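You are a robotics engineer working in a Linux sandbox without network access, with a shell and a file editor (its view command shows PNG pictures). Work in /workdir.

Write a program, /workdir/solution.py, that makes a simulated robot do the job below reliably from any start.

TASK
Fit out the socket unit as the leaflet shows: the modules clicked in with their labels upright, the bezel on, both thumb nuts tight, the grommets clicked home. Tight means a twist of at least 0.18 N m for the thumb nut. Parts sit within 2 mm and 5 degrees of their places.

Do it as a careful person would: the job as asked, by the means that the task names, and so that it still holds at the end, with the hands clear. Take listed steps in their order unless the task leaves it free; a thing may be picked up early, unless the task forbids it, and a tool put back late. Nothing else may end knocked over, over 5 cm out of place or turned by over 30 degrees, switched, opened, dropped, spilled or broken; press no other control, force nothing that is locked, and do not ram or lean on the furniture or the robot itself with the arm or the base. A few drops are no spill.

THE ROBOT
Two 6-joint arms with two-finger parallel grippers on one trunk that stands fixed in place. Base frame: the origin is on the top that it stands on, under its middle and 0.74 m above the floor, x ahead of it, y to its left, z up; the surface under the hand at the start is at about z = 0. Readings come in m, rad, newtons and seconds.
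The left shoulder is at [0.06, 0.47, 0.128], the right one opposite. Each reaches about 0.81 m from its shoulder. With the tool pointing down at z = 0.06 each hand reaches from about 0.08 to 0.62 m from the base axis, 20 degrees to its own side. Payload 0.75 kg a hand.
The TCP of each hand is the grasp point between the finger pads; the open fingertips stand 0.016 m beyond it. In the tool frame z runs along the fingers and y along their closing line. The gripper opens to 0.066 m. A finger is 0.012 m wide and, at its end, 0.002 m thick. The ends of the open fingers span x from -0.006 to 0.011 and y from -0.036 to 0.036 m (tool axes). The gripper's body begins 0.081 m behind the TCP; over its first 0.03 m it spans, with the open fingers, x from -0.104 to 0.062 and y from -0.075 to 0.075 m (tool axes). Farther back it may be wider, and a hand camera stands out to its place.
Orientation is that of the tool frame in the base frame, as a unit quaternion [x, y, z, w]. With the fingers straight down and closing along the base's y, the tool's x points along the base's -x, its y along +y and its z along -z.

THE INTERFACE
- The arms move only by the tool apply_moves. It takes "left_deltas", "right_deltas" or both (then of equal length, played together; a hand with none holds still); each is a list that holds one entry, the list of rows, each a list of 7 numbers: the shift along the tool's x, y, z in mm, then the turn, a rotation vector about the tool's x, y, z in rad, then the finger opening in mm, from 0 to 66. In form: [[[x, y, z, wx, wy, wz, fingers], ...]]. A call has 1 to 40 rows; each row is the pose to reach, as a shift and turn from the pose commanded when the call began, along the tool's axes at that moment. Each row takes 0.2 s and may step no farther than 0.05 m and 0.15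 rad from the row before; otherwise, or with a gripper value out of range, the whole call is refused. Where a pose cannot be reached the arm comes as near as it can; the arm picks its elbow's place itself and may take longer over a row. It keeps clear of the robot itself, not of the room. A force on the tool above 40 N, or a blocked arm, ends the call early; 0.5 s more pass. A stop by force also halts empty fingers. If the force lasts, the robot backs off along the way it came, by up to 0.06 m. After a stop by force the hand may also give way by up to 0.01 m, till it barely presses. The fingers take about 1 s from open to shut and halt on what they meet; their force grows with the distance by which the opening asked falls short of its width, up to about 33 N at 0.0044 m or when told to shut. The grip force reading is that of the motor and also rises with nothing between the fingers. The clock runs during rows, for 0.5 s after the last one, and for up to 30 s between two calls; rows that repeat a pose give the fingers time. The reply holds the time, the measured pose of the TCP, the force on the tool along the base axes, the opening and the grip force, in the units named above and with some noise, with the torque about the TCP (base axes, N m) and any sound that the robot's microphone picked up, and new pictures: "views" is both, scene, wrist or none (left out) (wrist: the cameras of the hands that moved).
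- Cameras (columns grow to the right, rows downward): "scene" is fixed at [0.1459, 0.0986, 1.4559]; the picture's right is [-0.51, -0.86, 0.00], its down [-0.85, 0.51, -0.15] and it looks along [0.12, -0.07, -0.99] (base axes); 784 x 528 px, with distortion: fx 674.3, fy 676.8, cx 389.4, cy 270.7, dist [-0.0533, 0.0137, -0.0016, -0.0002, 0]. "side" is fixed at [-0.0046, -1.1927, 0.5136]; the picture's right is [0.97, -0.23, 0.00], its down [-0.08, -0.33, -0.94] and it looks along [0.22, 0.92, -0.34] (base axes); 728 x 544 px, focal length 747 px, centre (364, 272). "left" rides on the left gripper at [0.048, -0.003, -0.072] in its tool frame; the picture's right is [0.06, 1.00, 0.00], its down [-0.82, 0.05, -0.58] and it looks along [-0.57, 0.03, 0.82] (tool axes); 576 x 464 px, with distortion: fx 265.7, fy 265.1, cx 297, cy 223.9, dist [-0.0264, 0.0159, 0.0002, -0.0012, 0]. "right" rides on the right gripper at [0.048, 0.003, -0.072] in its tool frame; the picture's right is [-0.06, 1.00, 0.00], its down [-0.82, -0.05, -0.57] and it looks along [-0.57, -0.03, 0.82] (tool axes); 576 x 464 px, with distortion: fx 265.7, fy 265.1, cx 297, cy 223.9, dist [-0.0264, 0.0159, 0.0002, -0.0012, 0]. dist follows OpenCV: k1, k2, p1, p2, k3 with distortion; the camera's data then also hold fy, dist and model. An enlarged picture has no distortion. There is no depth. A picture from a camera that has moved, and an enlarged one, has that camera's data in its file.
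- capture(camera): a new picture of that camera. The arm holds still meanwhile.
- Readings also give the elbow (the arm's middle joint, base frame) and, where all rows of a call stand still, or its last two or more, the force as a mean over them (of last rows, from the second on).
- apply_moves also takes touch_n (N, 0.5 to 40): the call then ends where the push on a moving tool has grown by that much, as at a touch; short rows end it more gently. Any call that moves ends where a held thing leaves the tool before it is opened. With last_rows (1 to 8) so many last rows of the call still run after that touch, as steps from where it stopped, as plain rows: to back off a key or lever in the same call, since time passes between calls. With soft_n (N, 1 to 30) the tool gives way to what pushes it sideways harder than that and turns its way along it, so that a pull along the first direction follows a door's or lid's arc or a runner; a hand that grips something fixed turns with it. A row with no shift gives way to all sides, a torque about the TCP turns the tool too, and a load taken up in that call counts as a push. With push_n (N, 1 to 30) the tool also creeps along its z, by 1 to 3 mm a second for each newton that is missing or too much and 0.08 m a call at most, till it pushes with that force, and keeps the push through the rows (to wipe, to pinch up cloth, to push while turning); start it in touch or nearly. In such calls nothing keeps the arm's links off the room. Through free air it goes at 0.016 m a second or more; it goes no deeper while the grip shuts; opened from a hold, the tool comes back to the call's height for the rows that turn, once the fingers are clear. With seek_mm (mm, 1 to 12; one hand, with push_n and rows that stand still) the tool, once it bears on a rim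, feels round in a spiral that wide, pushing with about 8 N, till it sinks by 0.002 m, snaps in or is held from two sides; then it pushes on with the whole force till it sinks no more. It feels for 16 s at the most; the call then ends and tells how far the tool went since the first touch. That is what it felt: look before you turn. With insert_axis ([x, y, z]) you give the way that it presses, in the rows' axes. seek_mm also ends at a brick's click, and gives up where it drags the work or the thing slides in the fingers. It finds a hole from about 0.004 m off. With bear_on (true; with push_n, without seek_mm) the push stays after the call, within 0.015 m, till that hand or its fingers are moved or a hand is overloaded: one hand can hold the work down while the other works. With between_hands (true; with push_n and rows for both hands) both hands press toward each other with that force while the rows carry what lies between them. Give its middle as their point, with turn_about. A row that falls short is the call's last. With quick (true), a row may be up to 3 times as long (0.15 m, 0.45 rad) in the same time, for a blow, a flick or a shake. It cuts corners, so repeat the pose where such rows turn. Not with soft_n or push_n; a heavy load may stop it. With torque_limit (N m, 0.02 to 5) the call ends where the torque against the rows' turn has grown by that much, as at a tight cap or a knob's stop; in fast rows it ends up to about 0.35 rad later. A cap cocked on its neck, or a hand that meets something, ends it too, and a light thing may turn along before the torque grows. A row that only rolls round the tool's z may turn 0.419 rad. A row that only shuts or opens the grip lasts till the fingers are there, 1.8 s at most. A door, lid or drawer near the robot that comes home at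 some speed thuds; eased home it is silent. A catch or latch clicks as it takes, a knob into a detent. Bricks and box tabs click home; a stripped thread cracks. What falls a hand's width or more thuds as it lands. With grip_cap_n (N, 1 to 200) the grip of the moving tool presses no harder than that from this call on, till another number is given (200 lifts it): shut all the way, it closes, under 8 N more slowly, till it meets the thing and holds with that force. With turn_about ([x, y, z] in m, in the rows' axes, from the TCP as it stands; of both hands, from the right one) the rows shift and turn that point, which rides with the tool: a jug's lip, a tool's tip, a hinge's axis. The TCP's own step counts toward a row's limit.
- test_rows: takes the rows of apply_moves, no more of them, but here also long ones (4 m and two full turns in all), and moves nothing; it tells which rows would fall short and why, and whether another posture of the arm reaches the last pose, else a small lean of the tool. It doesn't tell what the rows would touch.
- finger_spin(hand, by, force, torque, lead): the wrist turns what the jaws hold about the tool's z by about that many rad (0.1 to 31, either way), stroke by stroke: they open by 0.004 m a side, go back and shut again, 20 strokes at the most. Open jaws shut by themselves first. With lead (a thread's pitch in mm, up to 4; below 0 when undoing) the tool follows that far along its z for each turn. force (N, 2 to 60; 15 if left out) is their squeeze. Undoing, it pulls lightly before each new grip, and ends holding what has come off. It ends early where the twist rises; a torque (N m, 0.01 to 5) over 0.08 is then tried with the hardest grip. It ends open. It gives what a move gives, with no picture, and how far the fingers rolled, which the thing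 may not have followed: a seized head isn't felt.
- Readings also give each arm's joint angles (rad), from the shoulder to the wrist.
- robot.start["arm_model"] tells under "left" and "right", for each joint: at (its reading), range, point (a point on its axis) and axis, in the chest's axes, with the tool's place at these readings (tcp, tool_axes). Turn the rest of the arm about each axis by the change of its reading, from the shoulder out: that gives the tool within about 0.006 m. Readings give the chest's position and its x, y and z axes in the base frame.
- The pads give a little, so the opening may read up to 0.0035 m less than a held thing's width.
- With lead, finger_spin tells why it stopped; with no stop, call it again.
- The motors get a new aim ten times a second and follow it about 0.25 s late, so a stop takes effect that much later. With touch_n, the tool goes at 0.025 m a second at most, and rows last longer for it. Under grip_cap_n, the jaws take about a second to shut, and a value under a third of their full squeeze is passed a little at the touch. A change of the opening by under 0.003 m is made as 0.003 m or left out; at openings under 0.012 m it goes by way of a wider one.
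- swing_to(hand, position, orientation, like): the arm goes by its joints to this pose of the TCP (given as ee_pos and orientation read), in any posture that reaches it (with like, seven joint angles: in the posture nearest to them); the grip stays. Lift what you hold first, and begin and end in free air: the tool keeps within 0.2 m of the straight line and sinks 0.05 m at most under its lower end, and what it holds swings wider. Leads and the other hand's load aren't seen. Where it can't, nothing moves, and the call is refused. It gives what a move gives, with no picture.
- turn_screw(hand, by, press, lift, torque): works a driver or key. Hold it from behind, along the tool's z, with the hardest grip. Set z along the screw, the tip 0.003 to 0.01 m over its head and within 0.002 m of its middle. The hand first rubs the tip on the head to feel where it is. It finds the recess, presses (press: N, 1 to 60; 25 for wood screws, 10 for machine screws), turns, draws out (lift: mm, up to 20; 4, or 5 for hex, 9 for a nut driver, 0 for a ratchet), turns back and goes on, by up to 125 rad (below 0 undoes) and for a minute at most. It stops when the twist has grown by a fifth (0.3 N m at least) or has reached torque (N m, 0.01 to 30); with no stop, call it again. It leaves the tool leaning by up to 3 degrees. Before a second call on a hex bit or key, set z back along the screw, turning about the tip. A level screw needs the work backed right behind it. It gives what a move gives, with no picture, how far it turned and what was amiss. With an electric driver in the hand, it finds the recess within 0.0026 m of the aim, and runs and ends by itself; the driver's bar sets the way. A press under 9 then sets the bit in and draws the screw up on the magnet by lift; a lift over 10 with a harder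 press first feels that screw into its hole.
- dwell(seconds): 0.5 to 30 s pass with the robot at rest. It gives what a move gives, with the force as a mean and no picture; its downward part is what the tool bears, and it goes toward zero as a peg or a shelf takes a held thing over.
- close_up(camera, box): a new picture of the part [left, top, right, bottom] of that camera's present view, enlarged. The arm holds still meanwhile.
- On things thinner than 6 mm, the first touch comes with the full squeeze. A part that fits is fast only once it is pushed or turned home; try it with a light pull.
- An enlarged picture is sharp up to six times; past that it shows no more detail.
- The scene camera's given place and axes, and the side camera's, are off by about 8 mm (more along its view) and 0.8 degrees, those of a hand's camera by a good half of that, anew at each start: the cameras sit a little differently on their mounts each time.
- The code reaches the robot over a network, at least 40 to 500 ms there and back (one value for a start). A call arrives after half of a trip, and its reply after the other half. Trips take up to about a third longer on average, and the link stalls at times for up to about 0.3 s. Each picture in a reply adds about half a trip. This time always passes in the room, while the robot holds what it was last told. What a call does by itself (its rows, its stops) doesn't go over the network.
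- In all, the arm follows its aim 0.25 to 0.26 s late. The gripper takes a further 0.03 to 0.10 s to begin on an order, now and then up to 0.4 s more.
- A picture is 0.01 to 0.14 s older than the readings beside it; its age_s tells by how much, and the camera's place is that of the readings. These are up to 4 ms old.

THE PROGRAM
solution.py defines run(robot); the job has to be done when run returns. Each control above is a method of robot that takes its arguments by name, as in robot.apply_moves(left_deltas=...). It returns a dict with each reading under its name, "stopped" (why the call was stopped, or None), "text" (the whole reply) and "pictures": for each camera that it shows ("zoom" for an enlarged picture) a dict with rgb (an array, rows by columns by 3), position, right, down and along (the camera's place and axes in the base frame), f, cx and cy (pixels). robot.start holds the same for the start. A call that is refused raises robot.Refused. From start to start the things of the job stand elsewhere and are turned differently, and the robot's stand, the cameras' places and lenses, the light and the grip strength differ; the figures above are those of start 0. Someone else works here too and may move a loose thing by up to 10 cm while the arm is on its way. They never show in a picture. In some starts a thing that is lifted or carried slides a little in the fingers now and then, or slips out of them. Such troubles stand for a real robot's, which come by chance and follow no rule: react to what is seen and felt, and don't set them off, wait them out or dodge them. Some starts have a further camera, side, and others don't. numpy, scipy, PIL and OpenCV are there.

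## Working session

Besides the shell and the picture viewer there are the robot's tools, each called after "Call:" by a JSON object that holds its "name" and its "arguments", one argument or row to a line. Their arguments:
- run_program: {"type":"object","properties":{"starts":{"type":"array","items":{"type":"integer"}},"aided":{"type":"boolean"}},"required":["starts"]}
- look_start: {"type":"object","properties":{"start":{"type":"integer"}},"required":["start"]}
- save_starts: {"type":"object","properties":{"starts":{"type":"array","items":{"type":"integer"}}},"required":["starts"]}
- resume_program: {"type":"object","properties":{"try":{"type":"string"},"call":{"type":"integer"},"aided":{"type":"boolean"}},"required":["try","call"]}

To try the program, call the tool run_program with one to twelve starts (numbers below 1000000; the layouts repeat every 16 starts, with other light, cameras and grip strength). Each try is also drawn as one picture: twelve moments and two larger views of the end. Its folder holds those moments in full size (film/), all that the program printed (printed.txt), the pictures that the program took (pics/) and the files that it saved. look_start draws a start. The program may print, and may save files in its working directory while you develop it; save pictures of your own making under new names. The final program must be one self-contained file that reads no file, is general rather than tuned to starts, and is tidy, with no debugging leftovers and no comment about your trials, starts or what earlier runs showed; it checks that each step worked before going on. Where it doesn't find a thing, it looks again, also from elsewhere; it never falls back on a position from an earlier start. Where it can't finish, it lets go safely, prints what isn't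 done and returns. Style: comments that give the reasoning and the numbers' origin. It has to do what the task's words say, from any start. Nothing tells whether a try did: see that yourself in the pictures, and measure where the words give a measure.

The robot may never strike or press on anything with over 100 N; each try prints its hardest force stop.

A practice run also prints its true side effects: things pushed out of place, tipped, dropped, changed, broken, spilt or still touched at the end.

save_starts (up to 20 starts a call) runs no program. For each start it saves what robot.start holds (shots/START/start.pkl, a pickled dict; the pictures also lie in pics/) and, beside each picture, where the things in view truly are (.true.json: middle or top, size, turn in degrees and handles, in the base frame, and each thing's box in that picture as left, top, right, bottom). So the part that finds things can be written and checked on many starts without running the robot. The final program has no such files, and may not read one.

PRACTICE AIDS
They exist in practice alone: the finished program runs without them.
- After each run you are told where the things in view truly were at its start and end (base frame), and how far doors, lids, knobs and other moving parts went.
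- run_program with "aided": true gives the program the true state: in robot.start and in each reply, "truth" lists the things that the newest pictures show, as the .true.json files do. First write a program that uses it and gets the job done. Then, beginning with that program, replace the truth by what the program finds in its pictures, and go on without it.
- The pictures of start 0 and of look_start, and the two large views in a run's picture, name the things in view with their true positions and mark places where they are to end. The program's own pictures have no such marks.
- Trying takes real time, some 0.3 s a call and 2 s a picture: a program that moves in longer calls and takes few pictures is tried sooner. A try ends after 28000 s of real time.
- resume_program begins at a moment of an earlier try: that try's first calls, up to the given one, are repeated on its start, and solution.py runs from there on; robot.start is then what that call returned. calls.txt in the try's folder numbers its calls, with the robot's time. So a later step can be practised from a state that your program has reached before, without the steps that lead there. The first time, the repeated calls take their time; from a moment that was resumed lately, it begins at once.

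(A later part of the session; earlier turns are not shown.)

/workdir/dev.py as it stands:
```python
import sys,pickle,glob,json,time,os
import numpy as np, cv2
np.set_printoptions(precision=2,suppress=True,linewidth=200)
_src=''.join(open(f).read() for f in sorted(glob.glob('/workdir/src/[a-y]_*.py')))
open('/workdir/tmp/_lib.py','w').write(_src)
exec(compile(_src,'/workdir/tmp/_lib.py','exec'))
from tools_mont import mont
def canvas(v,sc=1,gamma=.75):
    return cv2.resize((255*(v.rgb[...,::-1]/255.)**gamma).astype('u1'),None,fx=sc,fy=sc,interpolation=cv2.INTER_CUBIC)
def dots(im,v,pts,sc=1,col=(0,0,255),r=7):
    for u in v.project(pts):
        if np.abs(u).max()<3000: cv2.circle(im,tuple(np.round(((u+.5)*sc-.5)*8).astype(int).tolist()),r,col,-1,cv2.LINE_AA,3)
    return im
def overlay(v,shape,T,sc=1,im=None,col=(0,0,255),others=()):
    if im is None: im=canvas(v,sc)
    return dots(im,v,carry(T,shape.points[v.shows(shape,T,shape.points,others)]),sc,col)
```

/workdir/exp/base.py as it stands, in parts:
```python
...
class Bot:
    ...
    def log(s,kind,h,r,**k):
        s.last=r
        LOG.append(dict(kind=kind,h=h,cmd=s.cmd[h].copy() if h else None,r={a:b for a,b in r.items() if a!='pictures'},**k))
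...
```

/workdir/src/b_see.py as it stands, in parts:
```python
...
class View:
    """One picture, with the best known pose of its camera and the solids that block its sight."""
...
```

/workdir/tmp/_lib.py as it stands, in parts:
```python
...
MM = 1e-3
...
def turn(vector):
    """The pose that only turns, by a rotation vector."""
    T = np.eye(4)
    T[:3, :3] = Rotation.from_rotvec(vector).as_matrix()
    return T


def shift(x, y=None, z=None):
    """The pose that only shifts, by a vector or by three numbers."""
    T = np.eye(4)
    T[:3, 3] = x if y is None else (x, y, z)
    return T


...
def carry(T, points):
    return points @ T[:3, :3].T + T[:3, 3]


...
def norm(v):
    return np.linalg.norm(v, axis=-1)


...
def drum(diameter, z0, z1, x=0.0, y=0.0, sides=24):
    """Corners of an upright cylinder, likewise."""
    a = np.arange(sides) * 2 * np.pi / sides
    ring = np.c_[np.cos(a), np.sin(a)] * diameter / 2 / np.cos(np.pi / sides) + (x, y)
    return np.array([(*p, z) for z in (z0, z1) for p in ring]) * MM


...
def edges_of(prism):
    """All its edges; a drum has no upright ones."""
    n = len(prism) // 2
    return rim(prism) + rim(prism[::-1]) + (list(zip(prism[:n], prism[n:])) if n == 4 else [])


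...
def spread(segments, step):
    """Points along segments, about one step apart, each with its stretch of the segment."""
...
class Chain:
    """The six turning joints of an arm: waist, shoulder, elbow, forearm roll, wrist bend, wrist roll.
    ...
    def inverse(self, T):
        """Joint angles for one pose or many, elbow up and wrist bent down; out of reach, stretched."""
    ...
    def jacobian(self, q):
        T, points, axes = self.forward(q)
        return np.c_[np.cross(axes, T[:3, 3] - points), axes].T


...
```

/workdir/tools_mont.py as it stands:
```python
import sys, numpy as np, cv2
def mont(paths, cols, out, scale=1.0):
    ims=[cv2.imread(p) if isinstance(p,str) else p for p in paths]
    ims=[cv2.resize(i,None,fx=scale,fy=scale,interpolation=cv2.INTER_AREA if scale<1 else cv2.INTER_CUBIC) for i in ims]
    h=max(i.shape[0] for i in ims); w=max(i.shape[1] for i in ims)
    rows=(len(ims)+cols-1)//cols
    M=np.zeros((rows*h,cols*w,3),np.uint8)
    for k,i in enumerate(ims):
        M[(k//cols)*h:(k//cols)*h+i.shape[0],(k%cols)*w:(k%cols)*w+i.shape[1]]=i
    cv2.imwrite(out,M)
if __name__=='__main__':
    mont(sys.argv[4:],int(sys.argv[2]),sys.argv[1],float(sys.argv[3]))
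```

View /workdir/start0/pics/000_scene.png

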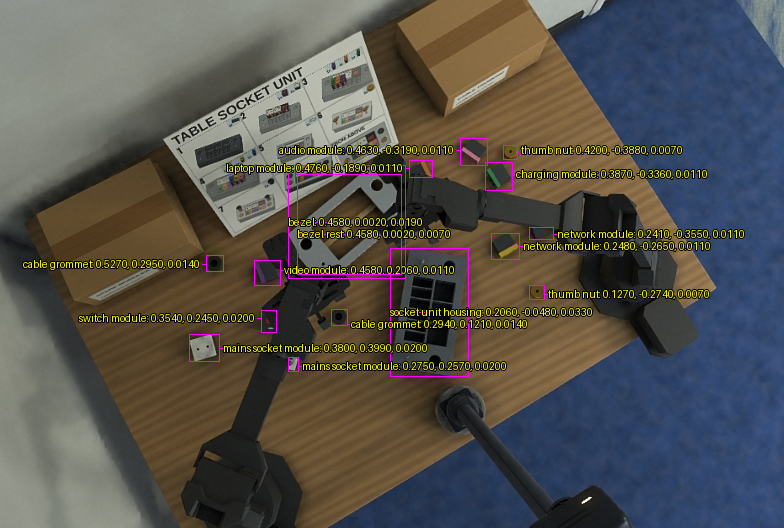

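View /workdir/start0/pics/000_side.png

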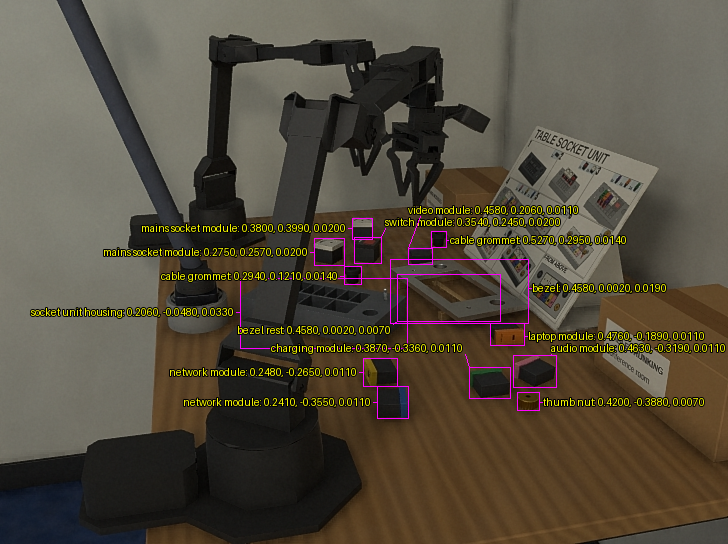

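```bash
cd /workdir && cat > tmp/b1.py <<'E'
exec(open('dev.py').read())
L=pickle.load(open('runs/003_start3/log.pkl','rb')); st=pickle.load(open('shots/3/start.pkl','rb'))
print(len(L)); print(L[3]['r']['text']); print({k:v for k,v in L[3]['r'].items() if k!='text'})
prev={}
for e in L[:60]:
    h=e['h']
    if h is None or 'cmd' not in e: continue
    ch=Chain(st['arm_model'][h],st['chest position']); r=e['r']
    if h+'_ee_pos' not in r: continue
    T=shift(np.array(r[h+'_ee_pos'])); T[:3,:3]=Rotation.from_quat(r[h+'_orientation']).as_matrix()
    q=ch.inverse(T); a=ch.inverse(e['cmd']); J=ch.jacobian(q); tau=J.T@np.r_[r[h+'_contact_force'],r[h+'_moment']]
    print(h[0],e['kind'][:2],'dq',np.round((q-prev.get(h,q))*1e3).astype(int),'e',np.round((q-a)*1e3,1),'tau',tau); prev[h]=q
E
timeout 100 python tmp/b1.py | cut -c1-900 | head -70; python - <<'E'
import pickle,numpy as np
for s in range(16):
    st=pickle.load(open(f'/workdir/shots/{s}/start.pkl','rb')); p=st['pictures']['scene']
    print(s,np.round(p['position'],2),np.round(p['along'],2),round(p['f']),p['rgb'].shape,st['chest position'],np.round(st['left_ee_pos'],2),np.round(st['right_ee_pos'],2))
E
```

```text
204
t: 8.7
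left_ee_pos: [0.3771, 0.1832, 0.1622]
left_orientation: [-0.307, 0.952, 0.016, -0.009]
left_contact_force: [0.9, -0.1, -3.2]
left_moment: [-0.13, -0.1, 0.0]
left_gripper_width: 0.066
left_grasp_force: 0.1
left_joint angles: [0.737, 0.271, 0.0, 1.433, 0.0, 1.477, 1.358]
left_elbow: [0.162, 0.3782, 0.4011]
right_ee_pos: [0.3002, -0.3002, 0.1943]
right_orientation: [0.001, 1.0, -0.008, -0.01]
right_contact_force: [4.5, 4.1, 2.4]
right_moment: [-0.09, 0.18, -0.02]
right_gripper_width: 0.066
right_grasp_force: 0.0
right_joint angles: [0.616, -0.19, 0.0, 1.895, -0.002, 1.463, 0.618]
right_elbow: [0.061, -0.4689, 0.4341]
left joints allow a turn about the tool's z of: [4.363, -1.571]
chest position: [-0.0, -0.0, 0.1281]
chest axes: [[1.0, 0.0, 0.0], [0.0, 1.0, 0.0], [0.0, 0.0, 1.0]]
{'stopped': None, 't': 8.7, 'left_ee_pos': [0.3771, 0.1832, 0.1622], 'left_orientation': [-0.307, 0.952, 0.016, -0.009], 'left_contact_force': [0.9, -0.1, -3.2], 'left_moment': [-0.13, -0.1, 0.0], 'left_gripper_width': 0.066, 'left_grasp_force': 0.1, 'left_joint angles': [0.737, 0.271, 0.0, 1.433, 0.0, 1.477, 1.358], 'left_elbow': [0.162, 0.3782, 0.4011], 'right_ee_pos': [0.3002, -0.3002, 0.1943], 'right_orientation': [0.001, 1.0, -0.008, -0.01], 'right_contact_force': [4.5, 4.1, 2.4], 'right_moment': [-0.09, 0.18, -0.02], 'right_gripper_width': 0.066, 'right_grasp_force': 0.0, 'right_joint angles': [0.616, -0.19, 0.0, 1.895, -0.002, 1.463, 0.618], 'right_elbow': [0.061, -0.4689, 0.4341], "left joints allow a turn about the tool's z of": [4.363, -1.571], 'chest position': [-0.0, -0.0, 0.1281], 'chest axes': [[1.0, 0.0, 0.0], [0.0, 1.0, 0.0], [0.0, 0.0, 1.0]]}
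l sw dq [0 0 0 0 0 0] e [-2.2 19.1  0.6 -1.9  3.5 -5.9] tau [-0.2   0.17 -2.29 -0.21 -1.4  -0.03]
r sw dq [0 0 0 0 0 0] e [-2.2 21.1 -3.  -1.6  7.5 -2. ] tau [-0.3   0.33 -2.01 -0.19 -1.29 -0.03]
l mo dq [-619  659 -609    1  -54 -884] e [ 1.5  3.7 17.9 -0.4 -3.1  6.7] tau [ 0.46  0.9   3.12  0.11  1.94 -0.04]
l mo dq [ 503 -199  148    1   70  147] e [ 0.2 25.9 17.1  0.4 -6.3  2.8] tau [ 0.23  1.23  0.59  0.08 -0.33  0.  ]
l mo dq [ 125  -75  288    1 -221  661] e [-2.4 25.7  1.4  0.9  1.3 -3.5] tau [-0.17  0.22 -2.55 -0.14 -1.75 -0.04]
l mo dq [ -584  -418   430    -1   -23 -1209] e [ 2.6 16.7  1.3  0.4  0.   4.2] tau [ 0.11 -0.18 -2.26  0.07 -1.49 -0.02]
l mo dq [ 156  523 -713    0  186  145] e [-3.3  2.6 18.5  0.4 -7.  -0.9] tau [ 0.3   0.58  2.71  0.01  1.64 -0.05]
l mo dq [-105 -474  536   -1  -59 1557] e [ 3.9 18.3  1.6 -1.  -2.7 -1.2] tau [-0.12  0.15 -1.92 -0.06 -1.52  0.02]
l mo dq [ 393 -159   60    4   97 -768] e [-8.  14.2  8.7  3.1 -7.  -0. ] tau [-0.06 -0.01 -1.56 -0.11 -1.18  0.  ]
l mo dq [ -50  380 -241   -3 -136 -200] e [ 5.  -1.3 22.1  0.5 -2.   3.9] tau [-0.05  0.41  2.34  0.1   1.58  0.04]
l mo dq [ -55  166 -200    3   35 1036] e [ 1.3  6.4 11.7  3.   1.7 -9.8] tau [-0.11  0.8   2.8  -0.05  1.47 -0.04]
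l mo dq [ 306 -138  184   -1  -38 -381] e [-4.1 23.8  1.9  1.6  3.1 -0.9] tau [ 0.03  0.46 -2.42 -0.04 -1.76  0.03]
l mo dq [-489  -94  115   -2  -27 -663] e [ 2.7 15.7  6.8 -0.1 -0.1  3.6] tau [-0.17  0.14 -1.76 -0.06 -1.13  0.01]
l mo dq [ 127  583 -928    3  342  484] e [-2.4  6.1 15.3  2.4 -1.5 -4.6] tau [-0.19  1.39  3.15 -0.14  2.15 -0.01]
l mo dq [ 245 -435  777   -1 -334  860] e [-1.9 26.9 -1.9  1.3  2.2 -4.5] tau [ 0.16  0.25 -2.24  0.02 -1.54 -0.03]
l mo dq [ -628    -5    16    -1   -23 -2209] e [-0.7  0.7 18.1  0.4 -2.7  0.5] tau [ 0.21 -0.1   2.16  0.2   1.61  0.02]
l mo dq [  41  182 -319    0  135  791] e [-4.8  4.6 13.2  0.6 -3.2 -6.9] tau [-0.28  0.53  2.36 -0.13  1.39  0.03]
l mo dq [ 4  3 -2 -1  2  6] e [-3.1  6.1 12.9 -0.7 -2.  -3. ] tau [-0.16  0.37  2.72 -0.12  1.77 -0.01]
l mo dq [ 1 -1  1 -1 -2  1] e [-4.1  4.1 15.9 -1.3 -4.8 -3.9] tau [0.14 0.12 1.68 0.07 1.21 0.01]
l mo dq [ 2  3 -4  1  3  2] e [-4.5  5.8 14.  -0.6 -2.7 -4.4] tau [-0.01  0.94  2.88 -0.05  1.63 -0.04]
l mo dq [ 4  0 -3 -1  0  4] e [-3.   5.1 13.  -1.2 -2.9 -2.8] tau [-0.47  0.49  2.54 -0.28  1.53 -0.04]
l mo dq [1 0 0 0 0 1] e [-4.5  4.4 14.1 -1.2 -3.3 -4.3] tau [-0.27  0.62  2.59 -0.14  1.6   0.  ]
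l mo dq [ 3  1  1  0 -1  3] e [-3.1  3.9 16.5 -1.1 -5.2 -2.9] tau [-0.14  0.78  2.93 -0.13  1.7  -0.06]
l mo dq [ 0  1 -2  1  3  0] e [-5.   3.8 15.9 -0.5 -2.7 -5. ] tau [-0.73  0.81  2.92 -0.33  1.67  0.  ]
l mo dq [ 3  1  0  0 -1  3] e [-4.5  3.6 17.6 -0.4 -4.2 -4.4] tau [ 0.02  1.11  3.21 -0.02  1.83 -0.01]
l mo dq [ 0  0 -1  0  0  0] e [-2.2  5.2 15.2 -0.4 -3.4 -2.1] tau [-0.39  0.51  2.59 -0.18  1.67 -0.01]
l mo dq [ 0  0 -1  0  0  0] e [ 0.   6.8 12.9 -0.4 -2.6  0.1] tau [0.06 0.13 2.16 0.04 1.58 0.04]
l mo dq [0 0 0 0 0 0] e [ 2.1  8.2 10.7 -0.4 -1.9  2.2] tau [ 0.19 -0.03  0.72  0.08  0.64 -0.01]
l mo dq [-2  0  0  0  0 -2] e [ 2.6  9.2  9.2 -0.4 -1.4  2.7] tau [ 0.17 -0.21 -0.06  0.03  0.17 -0.02]
l mo dq [-1  0  1  0  0 -1] e [ 3.4 10.   8.1 -0.5 -1.   3.5] tau [-0.03 -0.2  -0.97 -0.04 -0.63 -0.04]
l mo dq [-3  0 -1  0  0 -3] e [ 2.4 11.2  5.9 -0.5 -0.   2.5] tau [ 0.32 -0.64 -1.86  0.17 -1.01  0.04]
l mo dq [ 0  0  0  0  0 -2] e [ 4.1 12.1  4.6 -0.5  0.4  2.2] tau [ 0.22 -0.41 -0.97  0.13 -0.5   0.02]
l mo dq [-3 -1  2  0 -2 -1] e [ 3.1 12.5  5.3 -0.6 -0.8  3.2] tau [-0.29 -0.85 -2.03 -0.1  -0.99  0.03]
l mo dq [-4  0  1  2  0 -5] e [ 1.1 13.4  5.   1.9 -0.1  0.8] tau [-0.02 -0.94 -1.98 -0.01 -0.87  0.01]
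l mo dq [-2 -1  2  0 -2 -2] e [ 1.  14.   5.5  1.9 -1.1  0.7] tau [-0.16 -0.17 -1.86 -0.08 -1.23  0.  ]
l mo dq [ 1  0  0 -2  1  1] e [ 3.8 15.4  3.4 -0.1  0.2  3.8] tau [ 0.24 -0.63 -2.01  0.08 -1.09  0.  ]
l mo dq [-4  1  4  1 -1 -4] e [ 2.2 17.2  5.5  1.1  0.1  2. ] tau [-0.19 -0.46 -1.8  -0.06 -0.98  0.02]
l mo dq [ 0  1 -1 -2  1  0] e [ 4.  18.8  3.1 -0.8  1.5  4.1] tau [ 0.23 -0.53 -2.    0.06 -1.08 -0.01]
l mo dq [-4 -1  3  0 -2 -4] e [ 1.9 19.1  4.  -0.9  0.2  2. ] tau [ 0.51 -0.39 -2.28  0.21 -1.37  0.03]
l mo dq [0 0 1 0 0 2] e [-0.4 17.6  6.2 -0.9 -0.5  1.7] tau [-0.   -0.47 -2.23 -0.04 -1.38 -0.03]
l mo dq [0 0 0 0 0 0] e [-2.8 16.5  8.  -0.9 -1.  -0.6] tau [ 0.08 -0.32 -1.45  0.   -0.89 -0.01]
l mo dq [2 0 0 0 0 2] e [-3.3 15.4  9.2 -0.8 -1.2 -1.2] tau [ 0.09  0.42  0.25  0.   -0.07 -0.05]
l mo dq [2 0 0 0 0 2] e [-3.8 14.1 11.1 -0.8 -1.9 -1.6] tau [-0.48  0.35  0.1  -0.27 -0.17 -0.03]
l mo dq [ 1  0 -1  0  1 -1] e [-4.5 12.8 11.8 -0.8 -1.2 -4.3] tau [-0.6   0.32  0.37 -0.29  0.04  0.01]
l mo dq [4 0 0 0 0 4] e [-2.6 11.6 13.8 -0.7 -2.1 -2.4] tau [-0.21  0.35  0.88 -0.13  0.51  0.01]
l mo dq [0 0 0 0 0 0] e [-3.3 14.9  9.  -0.7 -0.5 -3.2] tau [ 0.21 -0.17 -0.71  0.04 -0.37 -0.05]
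l mo dq [1 0 0 0 0 1] e [-3.  17.9  4.5 -0.7  1.  -2.9] tau [-0.72 -0.64 -2.49 -0.36 -1.4  -0.05]
l mo dq [-1 -1  7  3 -5 -1] e [-4.5 20.5  6.8  1.9 -2.6 -4.8] tau [-0.15 -0.37 -2.59 -0.06 -1.64 -0.02]
0 [0.15 0.1  1.46] [ 0.12 -0.07 -0.99] 674 (528, 784, 3) [0.0001, 0.0002, 0.128] [0.32 0.15 0.23] [ 0.34 -0.08  0.23]
1 [0.07 0.11 1.15] [ 0.21 -0.1  -0.97] 553 (528, 784, 3) [-0.0, -0.0001, 0.128] [0.4  0.47 0.2 ] [ 0.3  -0.37  0.34]
2 [ 0.09 -0.01  1.12] [ 0.06  0.02 -1.  ] 452 (528, 784, 3) [-0.0001, 0.0001, 0.128] [0.31 0.17 0.29] [ 0.34 -0.08  0.23]
3 [-0.05  0.04  1.1 ] [ 0.28 -0.06 -0.96] 494 (528, 784, 3) [-0.0, -0.0, 0.1281] [0.35 0.07 0.23] [ 0.36 -0.26  0.23]
4 [-0.06  0.06  1.45] [ 0.21 -0.03 -0.98] 674 (528, 784, 3) [-0.0001, -0.0001, 0.128] [0.29 0.2  0.3 ] [ 0.29 -0.02  0.23]
5 [-0.03  0.09  1.05] [ 0.24 -0.16 -0.96] 502 (528, 784, 3) [-0.0001, 0.0002, 0.1279] [0.29 0.02 0.23] [ 0.34 -0.32  0.23]
6 [-0.04  0.07  1.05] [ 0.31 -0.08 -0.95] 602 (528, 784, 3) [0.0, 0.0001, 0.1279] [0.36 0.21 0.23] [ 0.27 -0.11  0.28]
7 [-0.06 -0.12  1.04] [ 0.35  0.13 -0.93] 633 (528, 784, 3) [0.0, -0.0, 0.1281] [0.35 0.23 0.26] [ 0.28 -0.08  0.27]
8 [ 0.15 -0.11  1.1 ] [ 0.08  0.2  -0.98] 547 (528, 784, 3) [-0.0001, 0.0, 0.1282] [0.31 0.16 0.23] [ 0.34 -0.09  0.23]
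9 [0.09 0.13 1.12] [ 0.11 -0.19 -0.97] 531 (528, 784, 3) [-0.0001, 0.0, 0.1281] [0.34 0.08 0.22] [ 0.31 -0.16  0.23]
10 [0.25 0.2  1.43] [-0.05 -0.16 -0.99] 638 (528, 784, 3) [0.0001, 0.0002, 0.1279] [0.34 0.09 0.22] [ 0.28 -0.22  0.33]
11 [0.4  0.12 1.45] [-0.11 -0.03 -0.99] 674 (528, 784, 3) [-0.0, -0.0, 0.1281] [0.29 0.2  0.27] [ 0.29 -0.04  0.26]
12 [-0.02  0.06  1.03] [ 0.34 -0.14 -0.93] 566 (528, 784, 3) [-0.0, -0.0, 0.1278] [0.35 0.07 0.23] [ 0.43 -0.34  0.23]
13 [ 0.02 -0.11  1.12] [ 0.16  0.13 -0.98] 480 (528, 784, 3) [-0.0, 0.0001, 0.128] [0.33 0.13 0.23] [ 0.32 -0.15  0.23]
14 [ 0.15 -0.21  1.03] [ 0.14  0.19 -0.97] 450 (528, 784, 3) [0.0001, 0.0001, 0.1281] [0.37 0.2  0.23] [ 0.34 -0.1   0.23]
15 [-0.12  0.05  1.03] [ 0.32 -0.08 -0.94] 610 (528, 784, 3) [-0.0001, -0.0, 0.128] [0.32 0.15 0.28] [ 0.32 -0.15  0.26]
```

```bash
cd /workdir && cat > tmp/b2.py <<'E'
import json,glob,numpy as np
for s in range(16):
    th={}
    for f in glob.glob(f'shots/{s}/pics/*.true.json'):
        for t in json.load(open(f))['things']: th[(t['name'],tuple(t['centre']))]=t
    o=[f"{t['name'][:9]} {t['centre'][0]:.2f},{t['centre'][1]:.2f} {t['yaw']:.0f}"+(f" {t['size']}" if s<2 else '') for t in th.values() if not any(k in t['name'] for k in('module','nut','grommet','rest'))]
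    far=[f"{t['name'][:5]} {t['centre'][0]:.2f},{t['centre'][1]:.2f}" for t in th.values() if any(k in t['name'] for k in('module','nut','grommet')) and (t['centre'][0]>.49 or t['centre'][0]<.12 or abs(t['centre'][1])>.44)]
    print(s,' | '.join(o),'\n     ',' | '.join(far))
E
python tmp/b2.py; python tools_mont.py tmp/m1.png 4 0.6 shots/{1,2,3,5,6,7,8,10,12,13,14,15}/pics/000_scene.png
```

```text
0 socket un 0.21,-0.05 140 [0.25, 0.124, 0.065] | bezel 0.46,0.00 -80 [0.26, 0.136, 0.009] 
      cable 0.53,0.29
1 socket un 0.23,-0.08 -88 [0.25, 0.124, 0.065] | bezel 0.46,-0.16 -79 [0.26, 0.136, 0.009] 
      charg 0.37,-0.53 | netwo 0.47,-0.47 | audio 0.10,-0.24 | thumb 0.40,-0.45 | cable 0.54,0.09 | modul 0.68,0.33
2 socket un 0.16,0.05 76 | bezel 0.42,0.09 -93 
      mains 0.12,0.27 | netwo 0.09,-0.29 | audio 0.09,-0.13 | cable 0.49,0.28
3 socket un 0.18,-0.07 -88 | bezel 0.44,0.04 -82 
      cable 0.51,0.34
4 socket un 0.13,0.05 -90 | bezel 0.41,-0.02 -83 
      mains 0.06,0.24
5 socket un 0.17,-0.15 85 | bezel 0.46,-0.05 -89 
      netwo 0.55,-0.23 | thumb 0.51,-0.31
6 socket un 0.20,0.00 -109 | bezel 0.43,0.08 -92 
      video 0.05,0.12 | cable 0.29,0.46
7 socket un 0.15,0.01 97 | bezel 0.42,0.04 -87 
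      thumb 0.07,-0.17
8 socket un 0.21,0.07 89 | bezel 0.43,0.01 -108 
      mains 0.10,0.27 | switc 0.46,0.48
9 socket un 0.23,-0.01 -85 | bezel 0.42,0.06 -95 
      mains 0.09,0.12
10 socket un 0.16,0.04 -105 | bezel 0.37,-0.03 -94 
      switc 0.04,0.30 | netwo 0.07,-0.20 | cable 0.01,0.16
11 socket un 0.21,0.08 -64 | bezel 0.45,0.11 -89 | leaflet 0.66,0.10 -94 
      mains 0.24,0.46 | cable 0.46,0.49
12 socket un 0.19,-0.15 -103 | bezel 0.46,-0.09 -89 
      switc 0.51,0.22 | netwo 0.26,-0.49 | audio 0.39,-0.48
13 socket un 0.21,-0.02 -60 | bezel 0.43,-0.06 -87 
      netwo 0.11,-0.20 | cable 0.51,0.12
14 socket un 0.13,0.07 -90 | bezel 0.34,-0.05 -92 
      mains 0.52,0.24 | thumb 0.09,-0.10
15 socket un 0.17,0.00 -90 | bezel 0.34,0.03 -98 
      mains 0.04,0.17 | netwo 0.08,-0.34 | thumb 0.08,-0.10
```

View /workdir/tmp/m1.png

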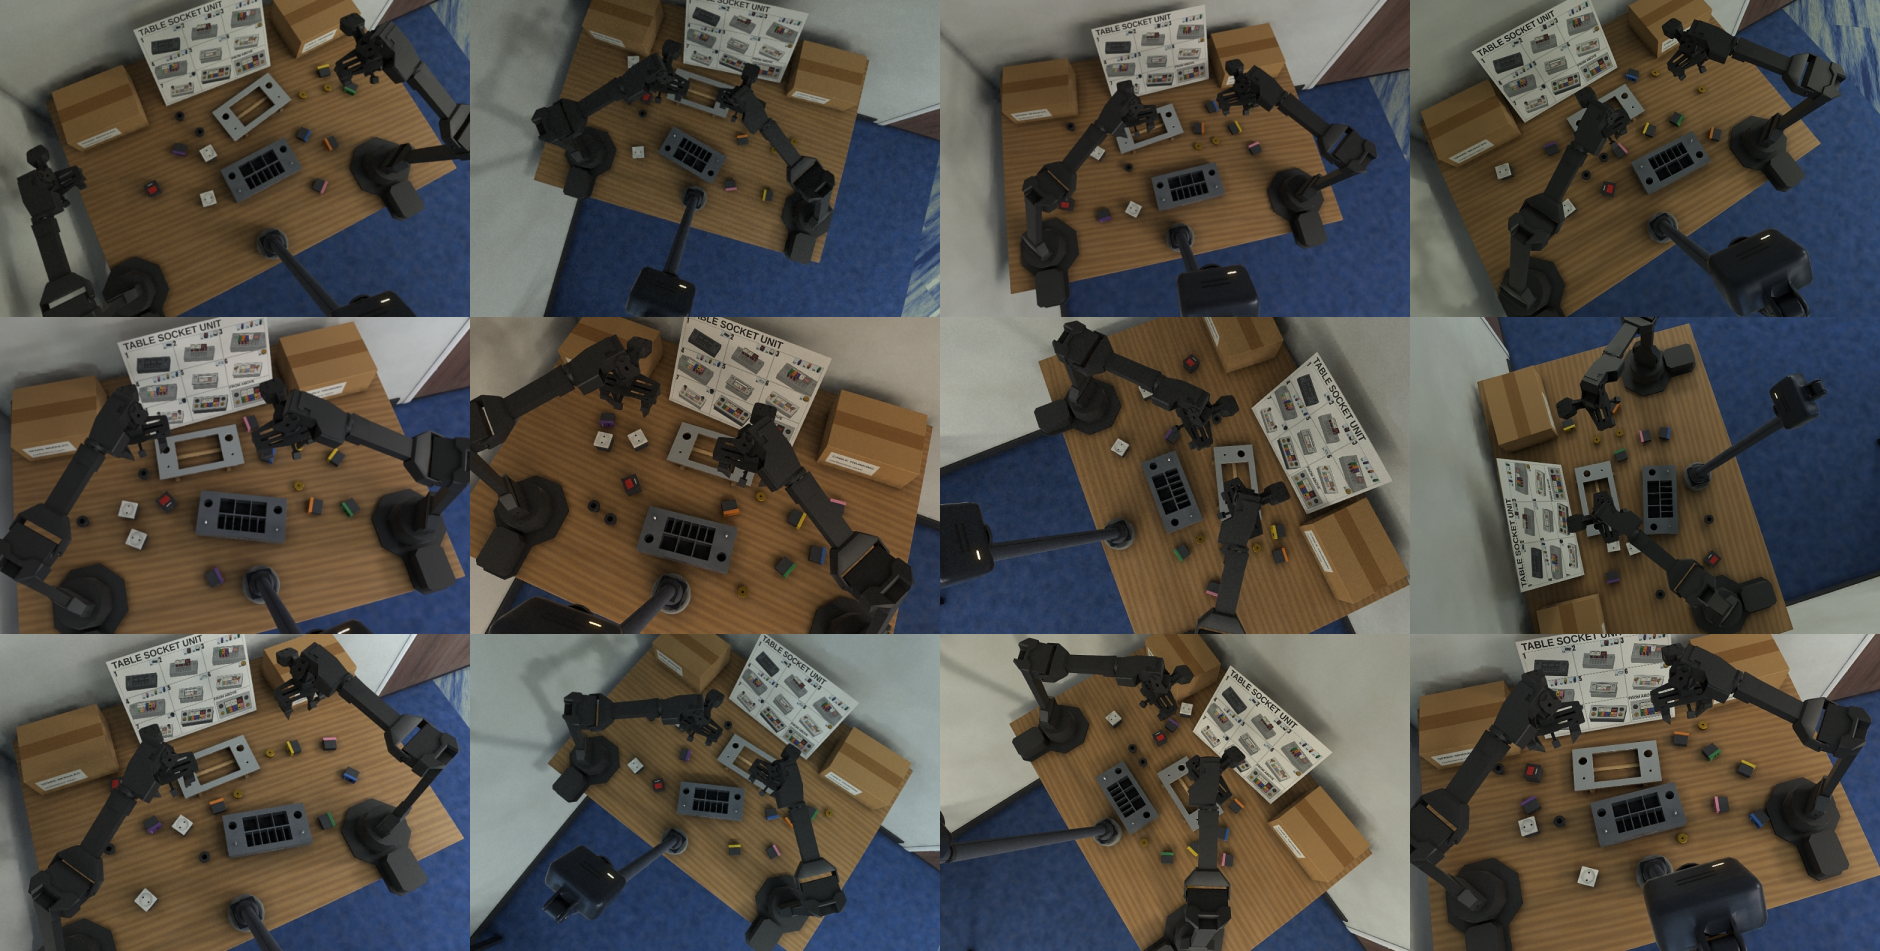

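```bash
cd /workdir && cat > tmp/b3.py <<'E'
exec(open('dev.py').read())
ims=[]
def tube(a,b,d):
    a,b=np.array(a,float),np.array(b,float); L=norm(b-a); u=(b-a)/L; ax=np.cross(Z,u); T=shift(a*MM)@turn(ax/(norm(ax)+1e-9)*np.arccos(u[2])); return carry(T,drum(d,0,L,sides=12))
P=[drum(100,0,35,sides=12),tube((0,0,50),(-170,0,520),44)]
for s,c in ((0,'side'),(9,'side'),(10,'scene'),(11,'scene'),(14,'scene'),(3,'side')):
    st=pickle.load(open(f'shots/{s}/start.pkl','rb'))
    if c not in st['pictures']: continue
    v=View(st['pictures'][c]); im=canvas(v,1,.6)
    for p in P+[drum(200,0,20,60,470,8),drum(200,0,20,60,-470,8),drum(130,20,80,60,470,12),drum(130,20,80,60,-470,12)]:
        n=len(p)//2; dots(im,v,spread(edges_of(p)+list(zip(p[:n:3],p[n::3])),10*MM)[0],r=5)
    ims.append(im)
mont(ims,3,'tmp/m1.png',.85)
E
timeout 100 python tmp/b3.py
```

```text
(no output)
```

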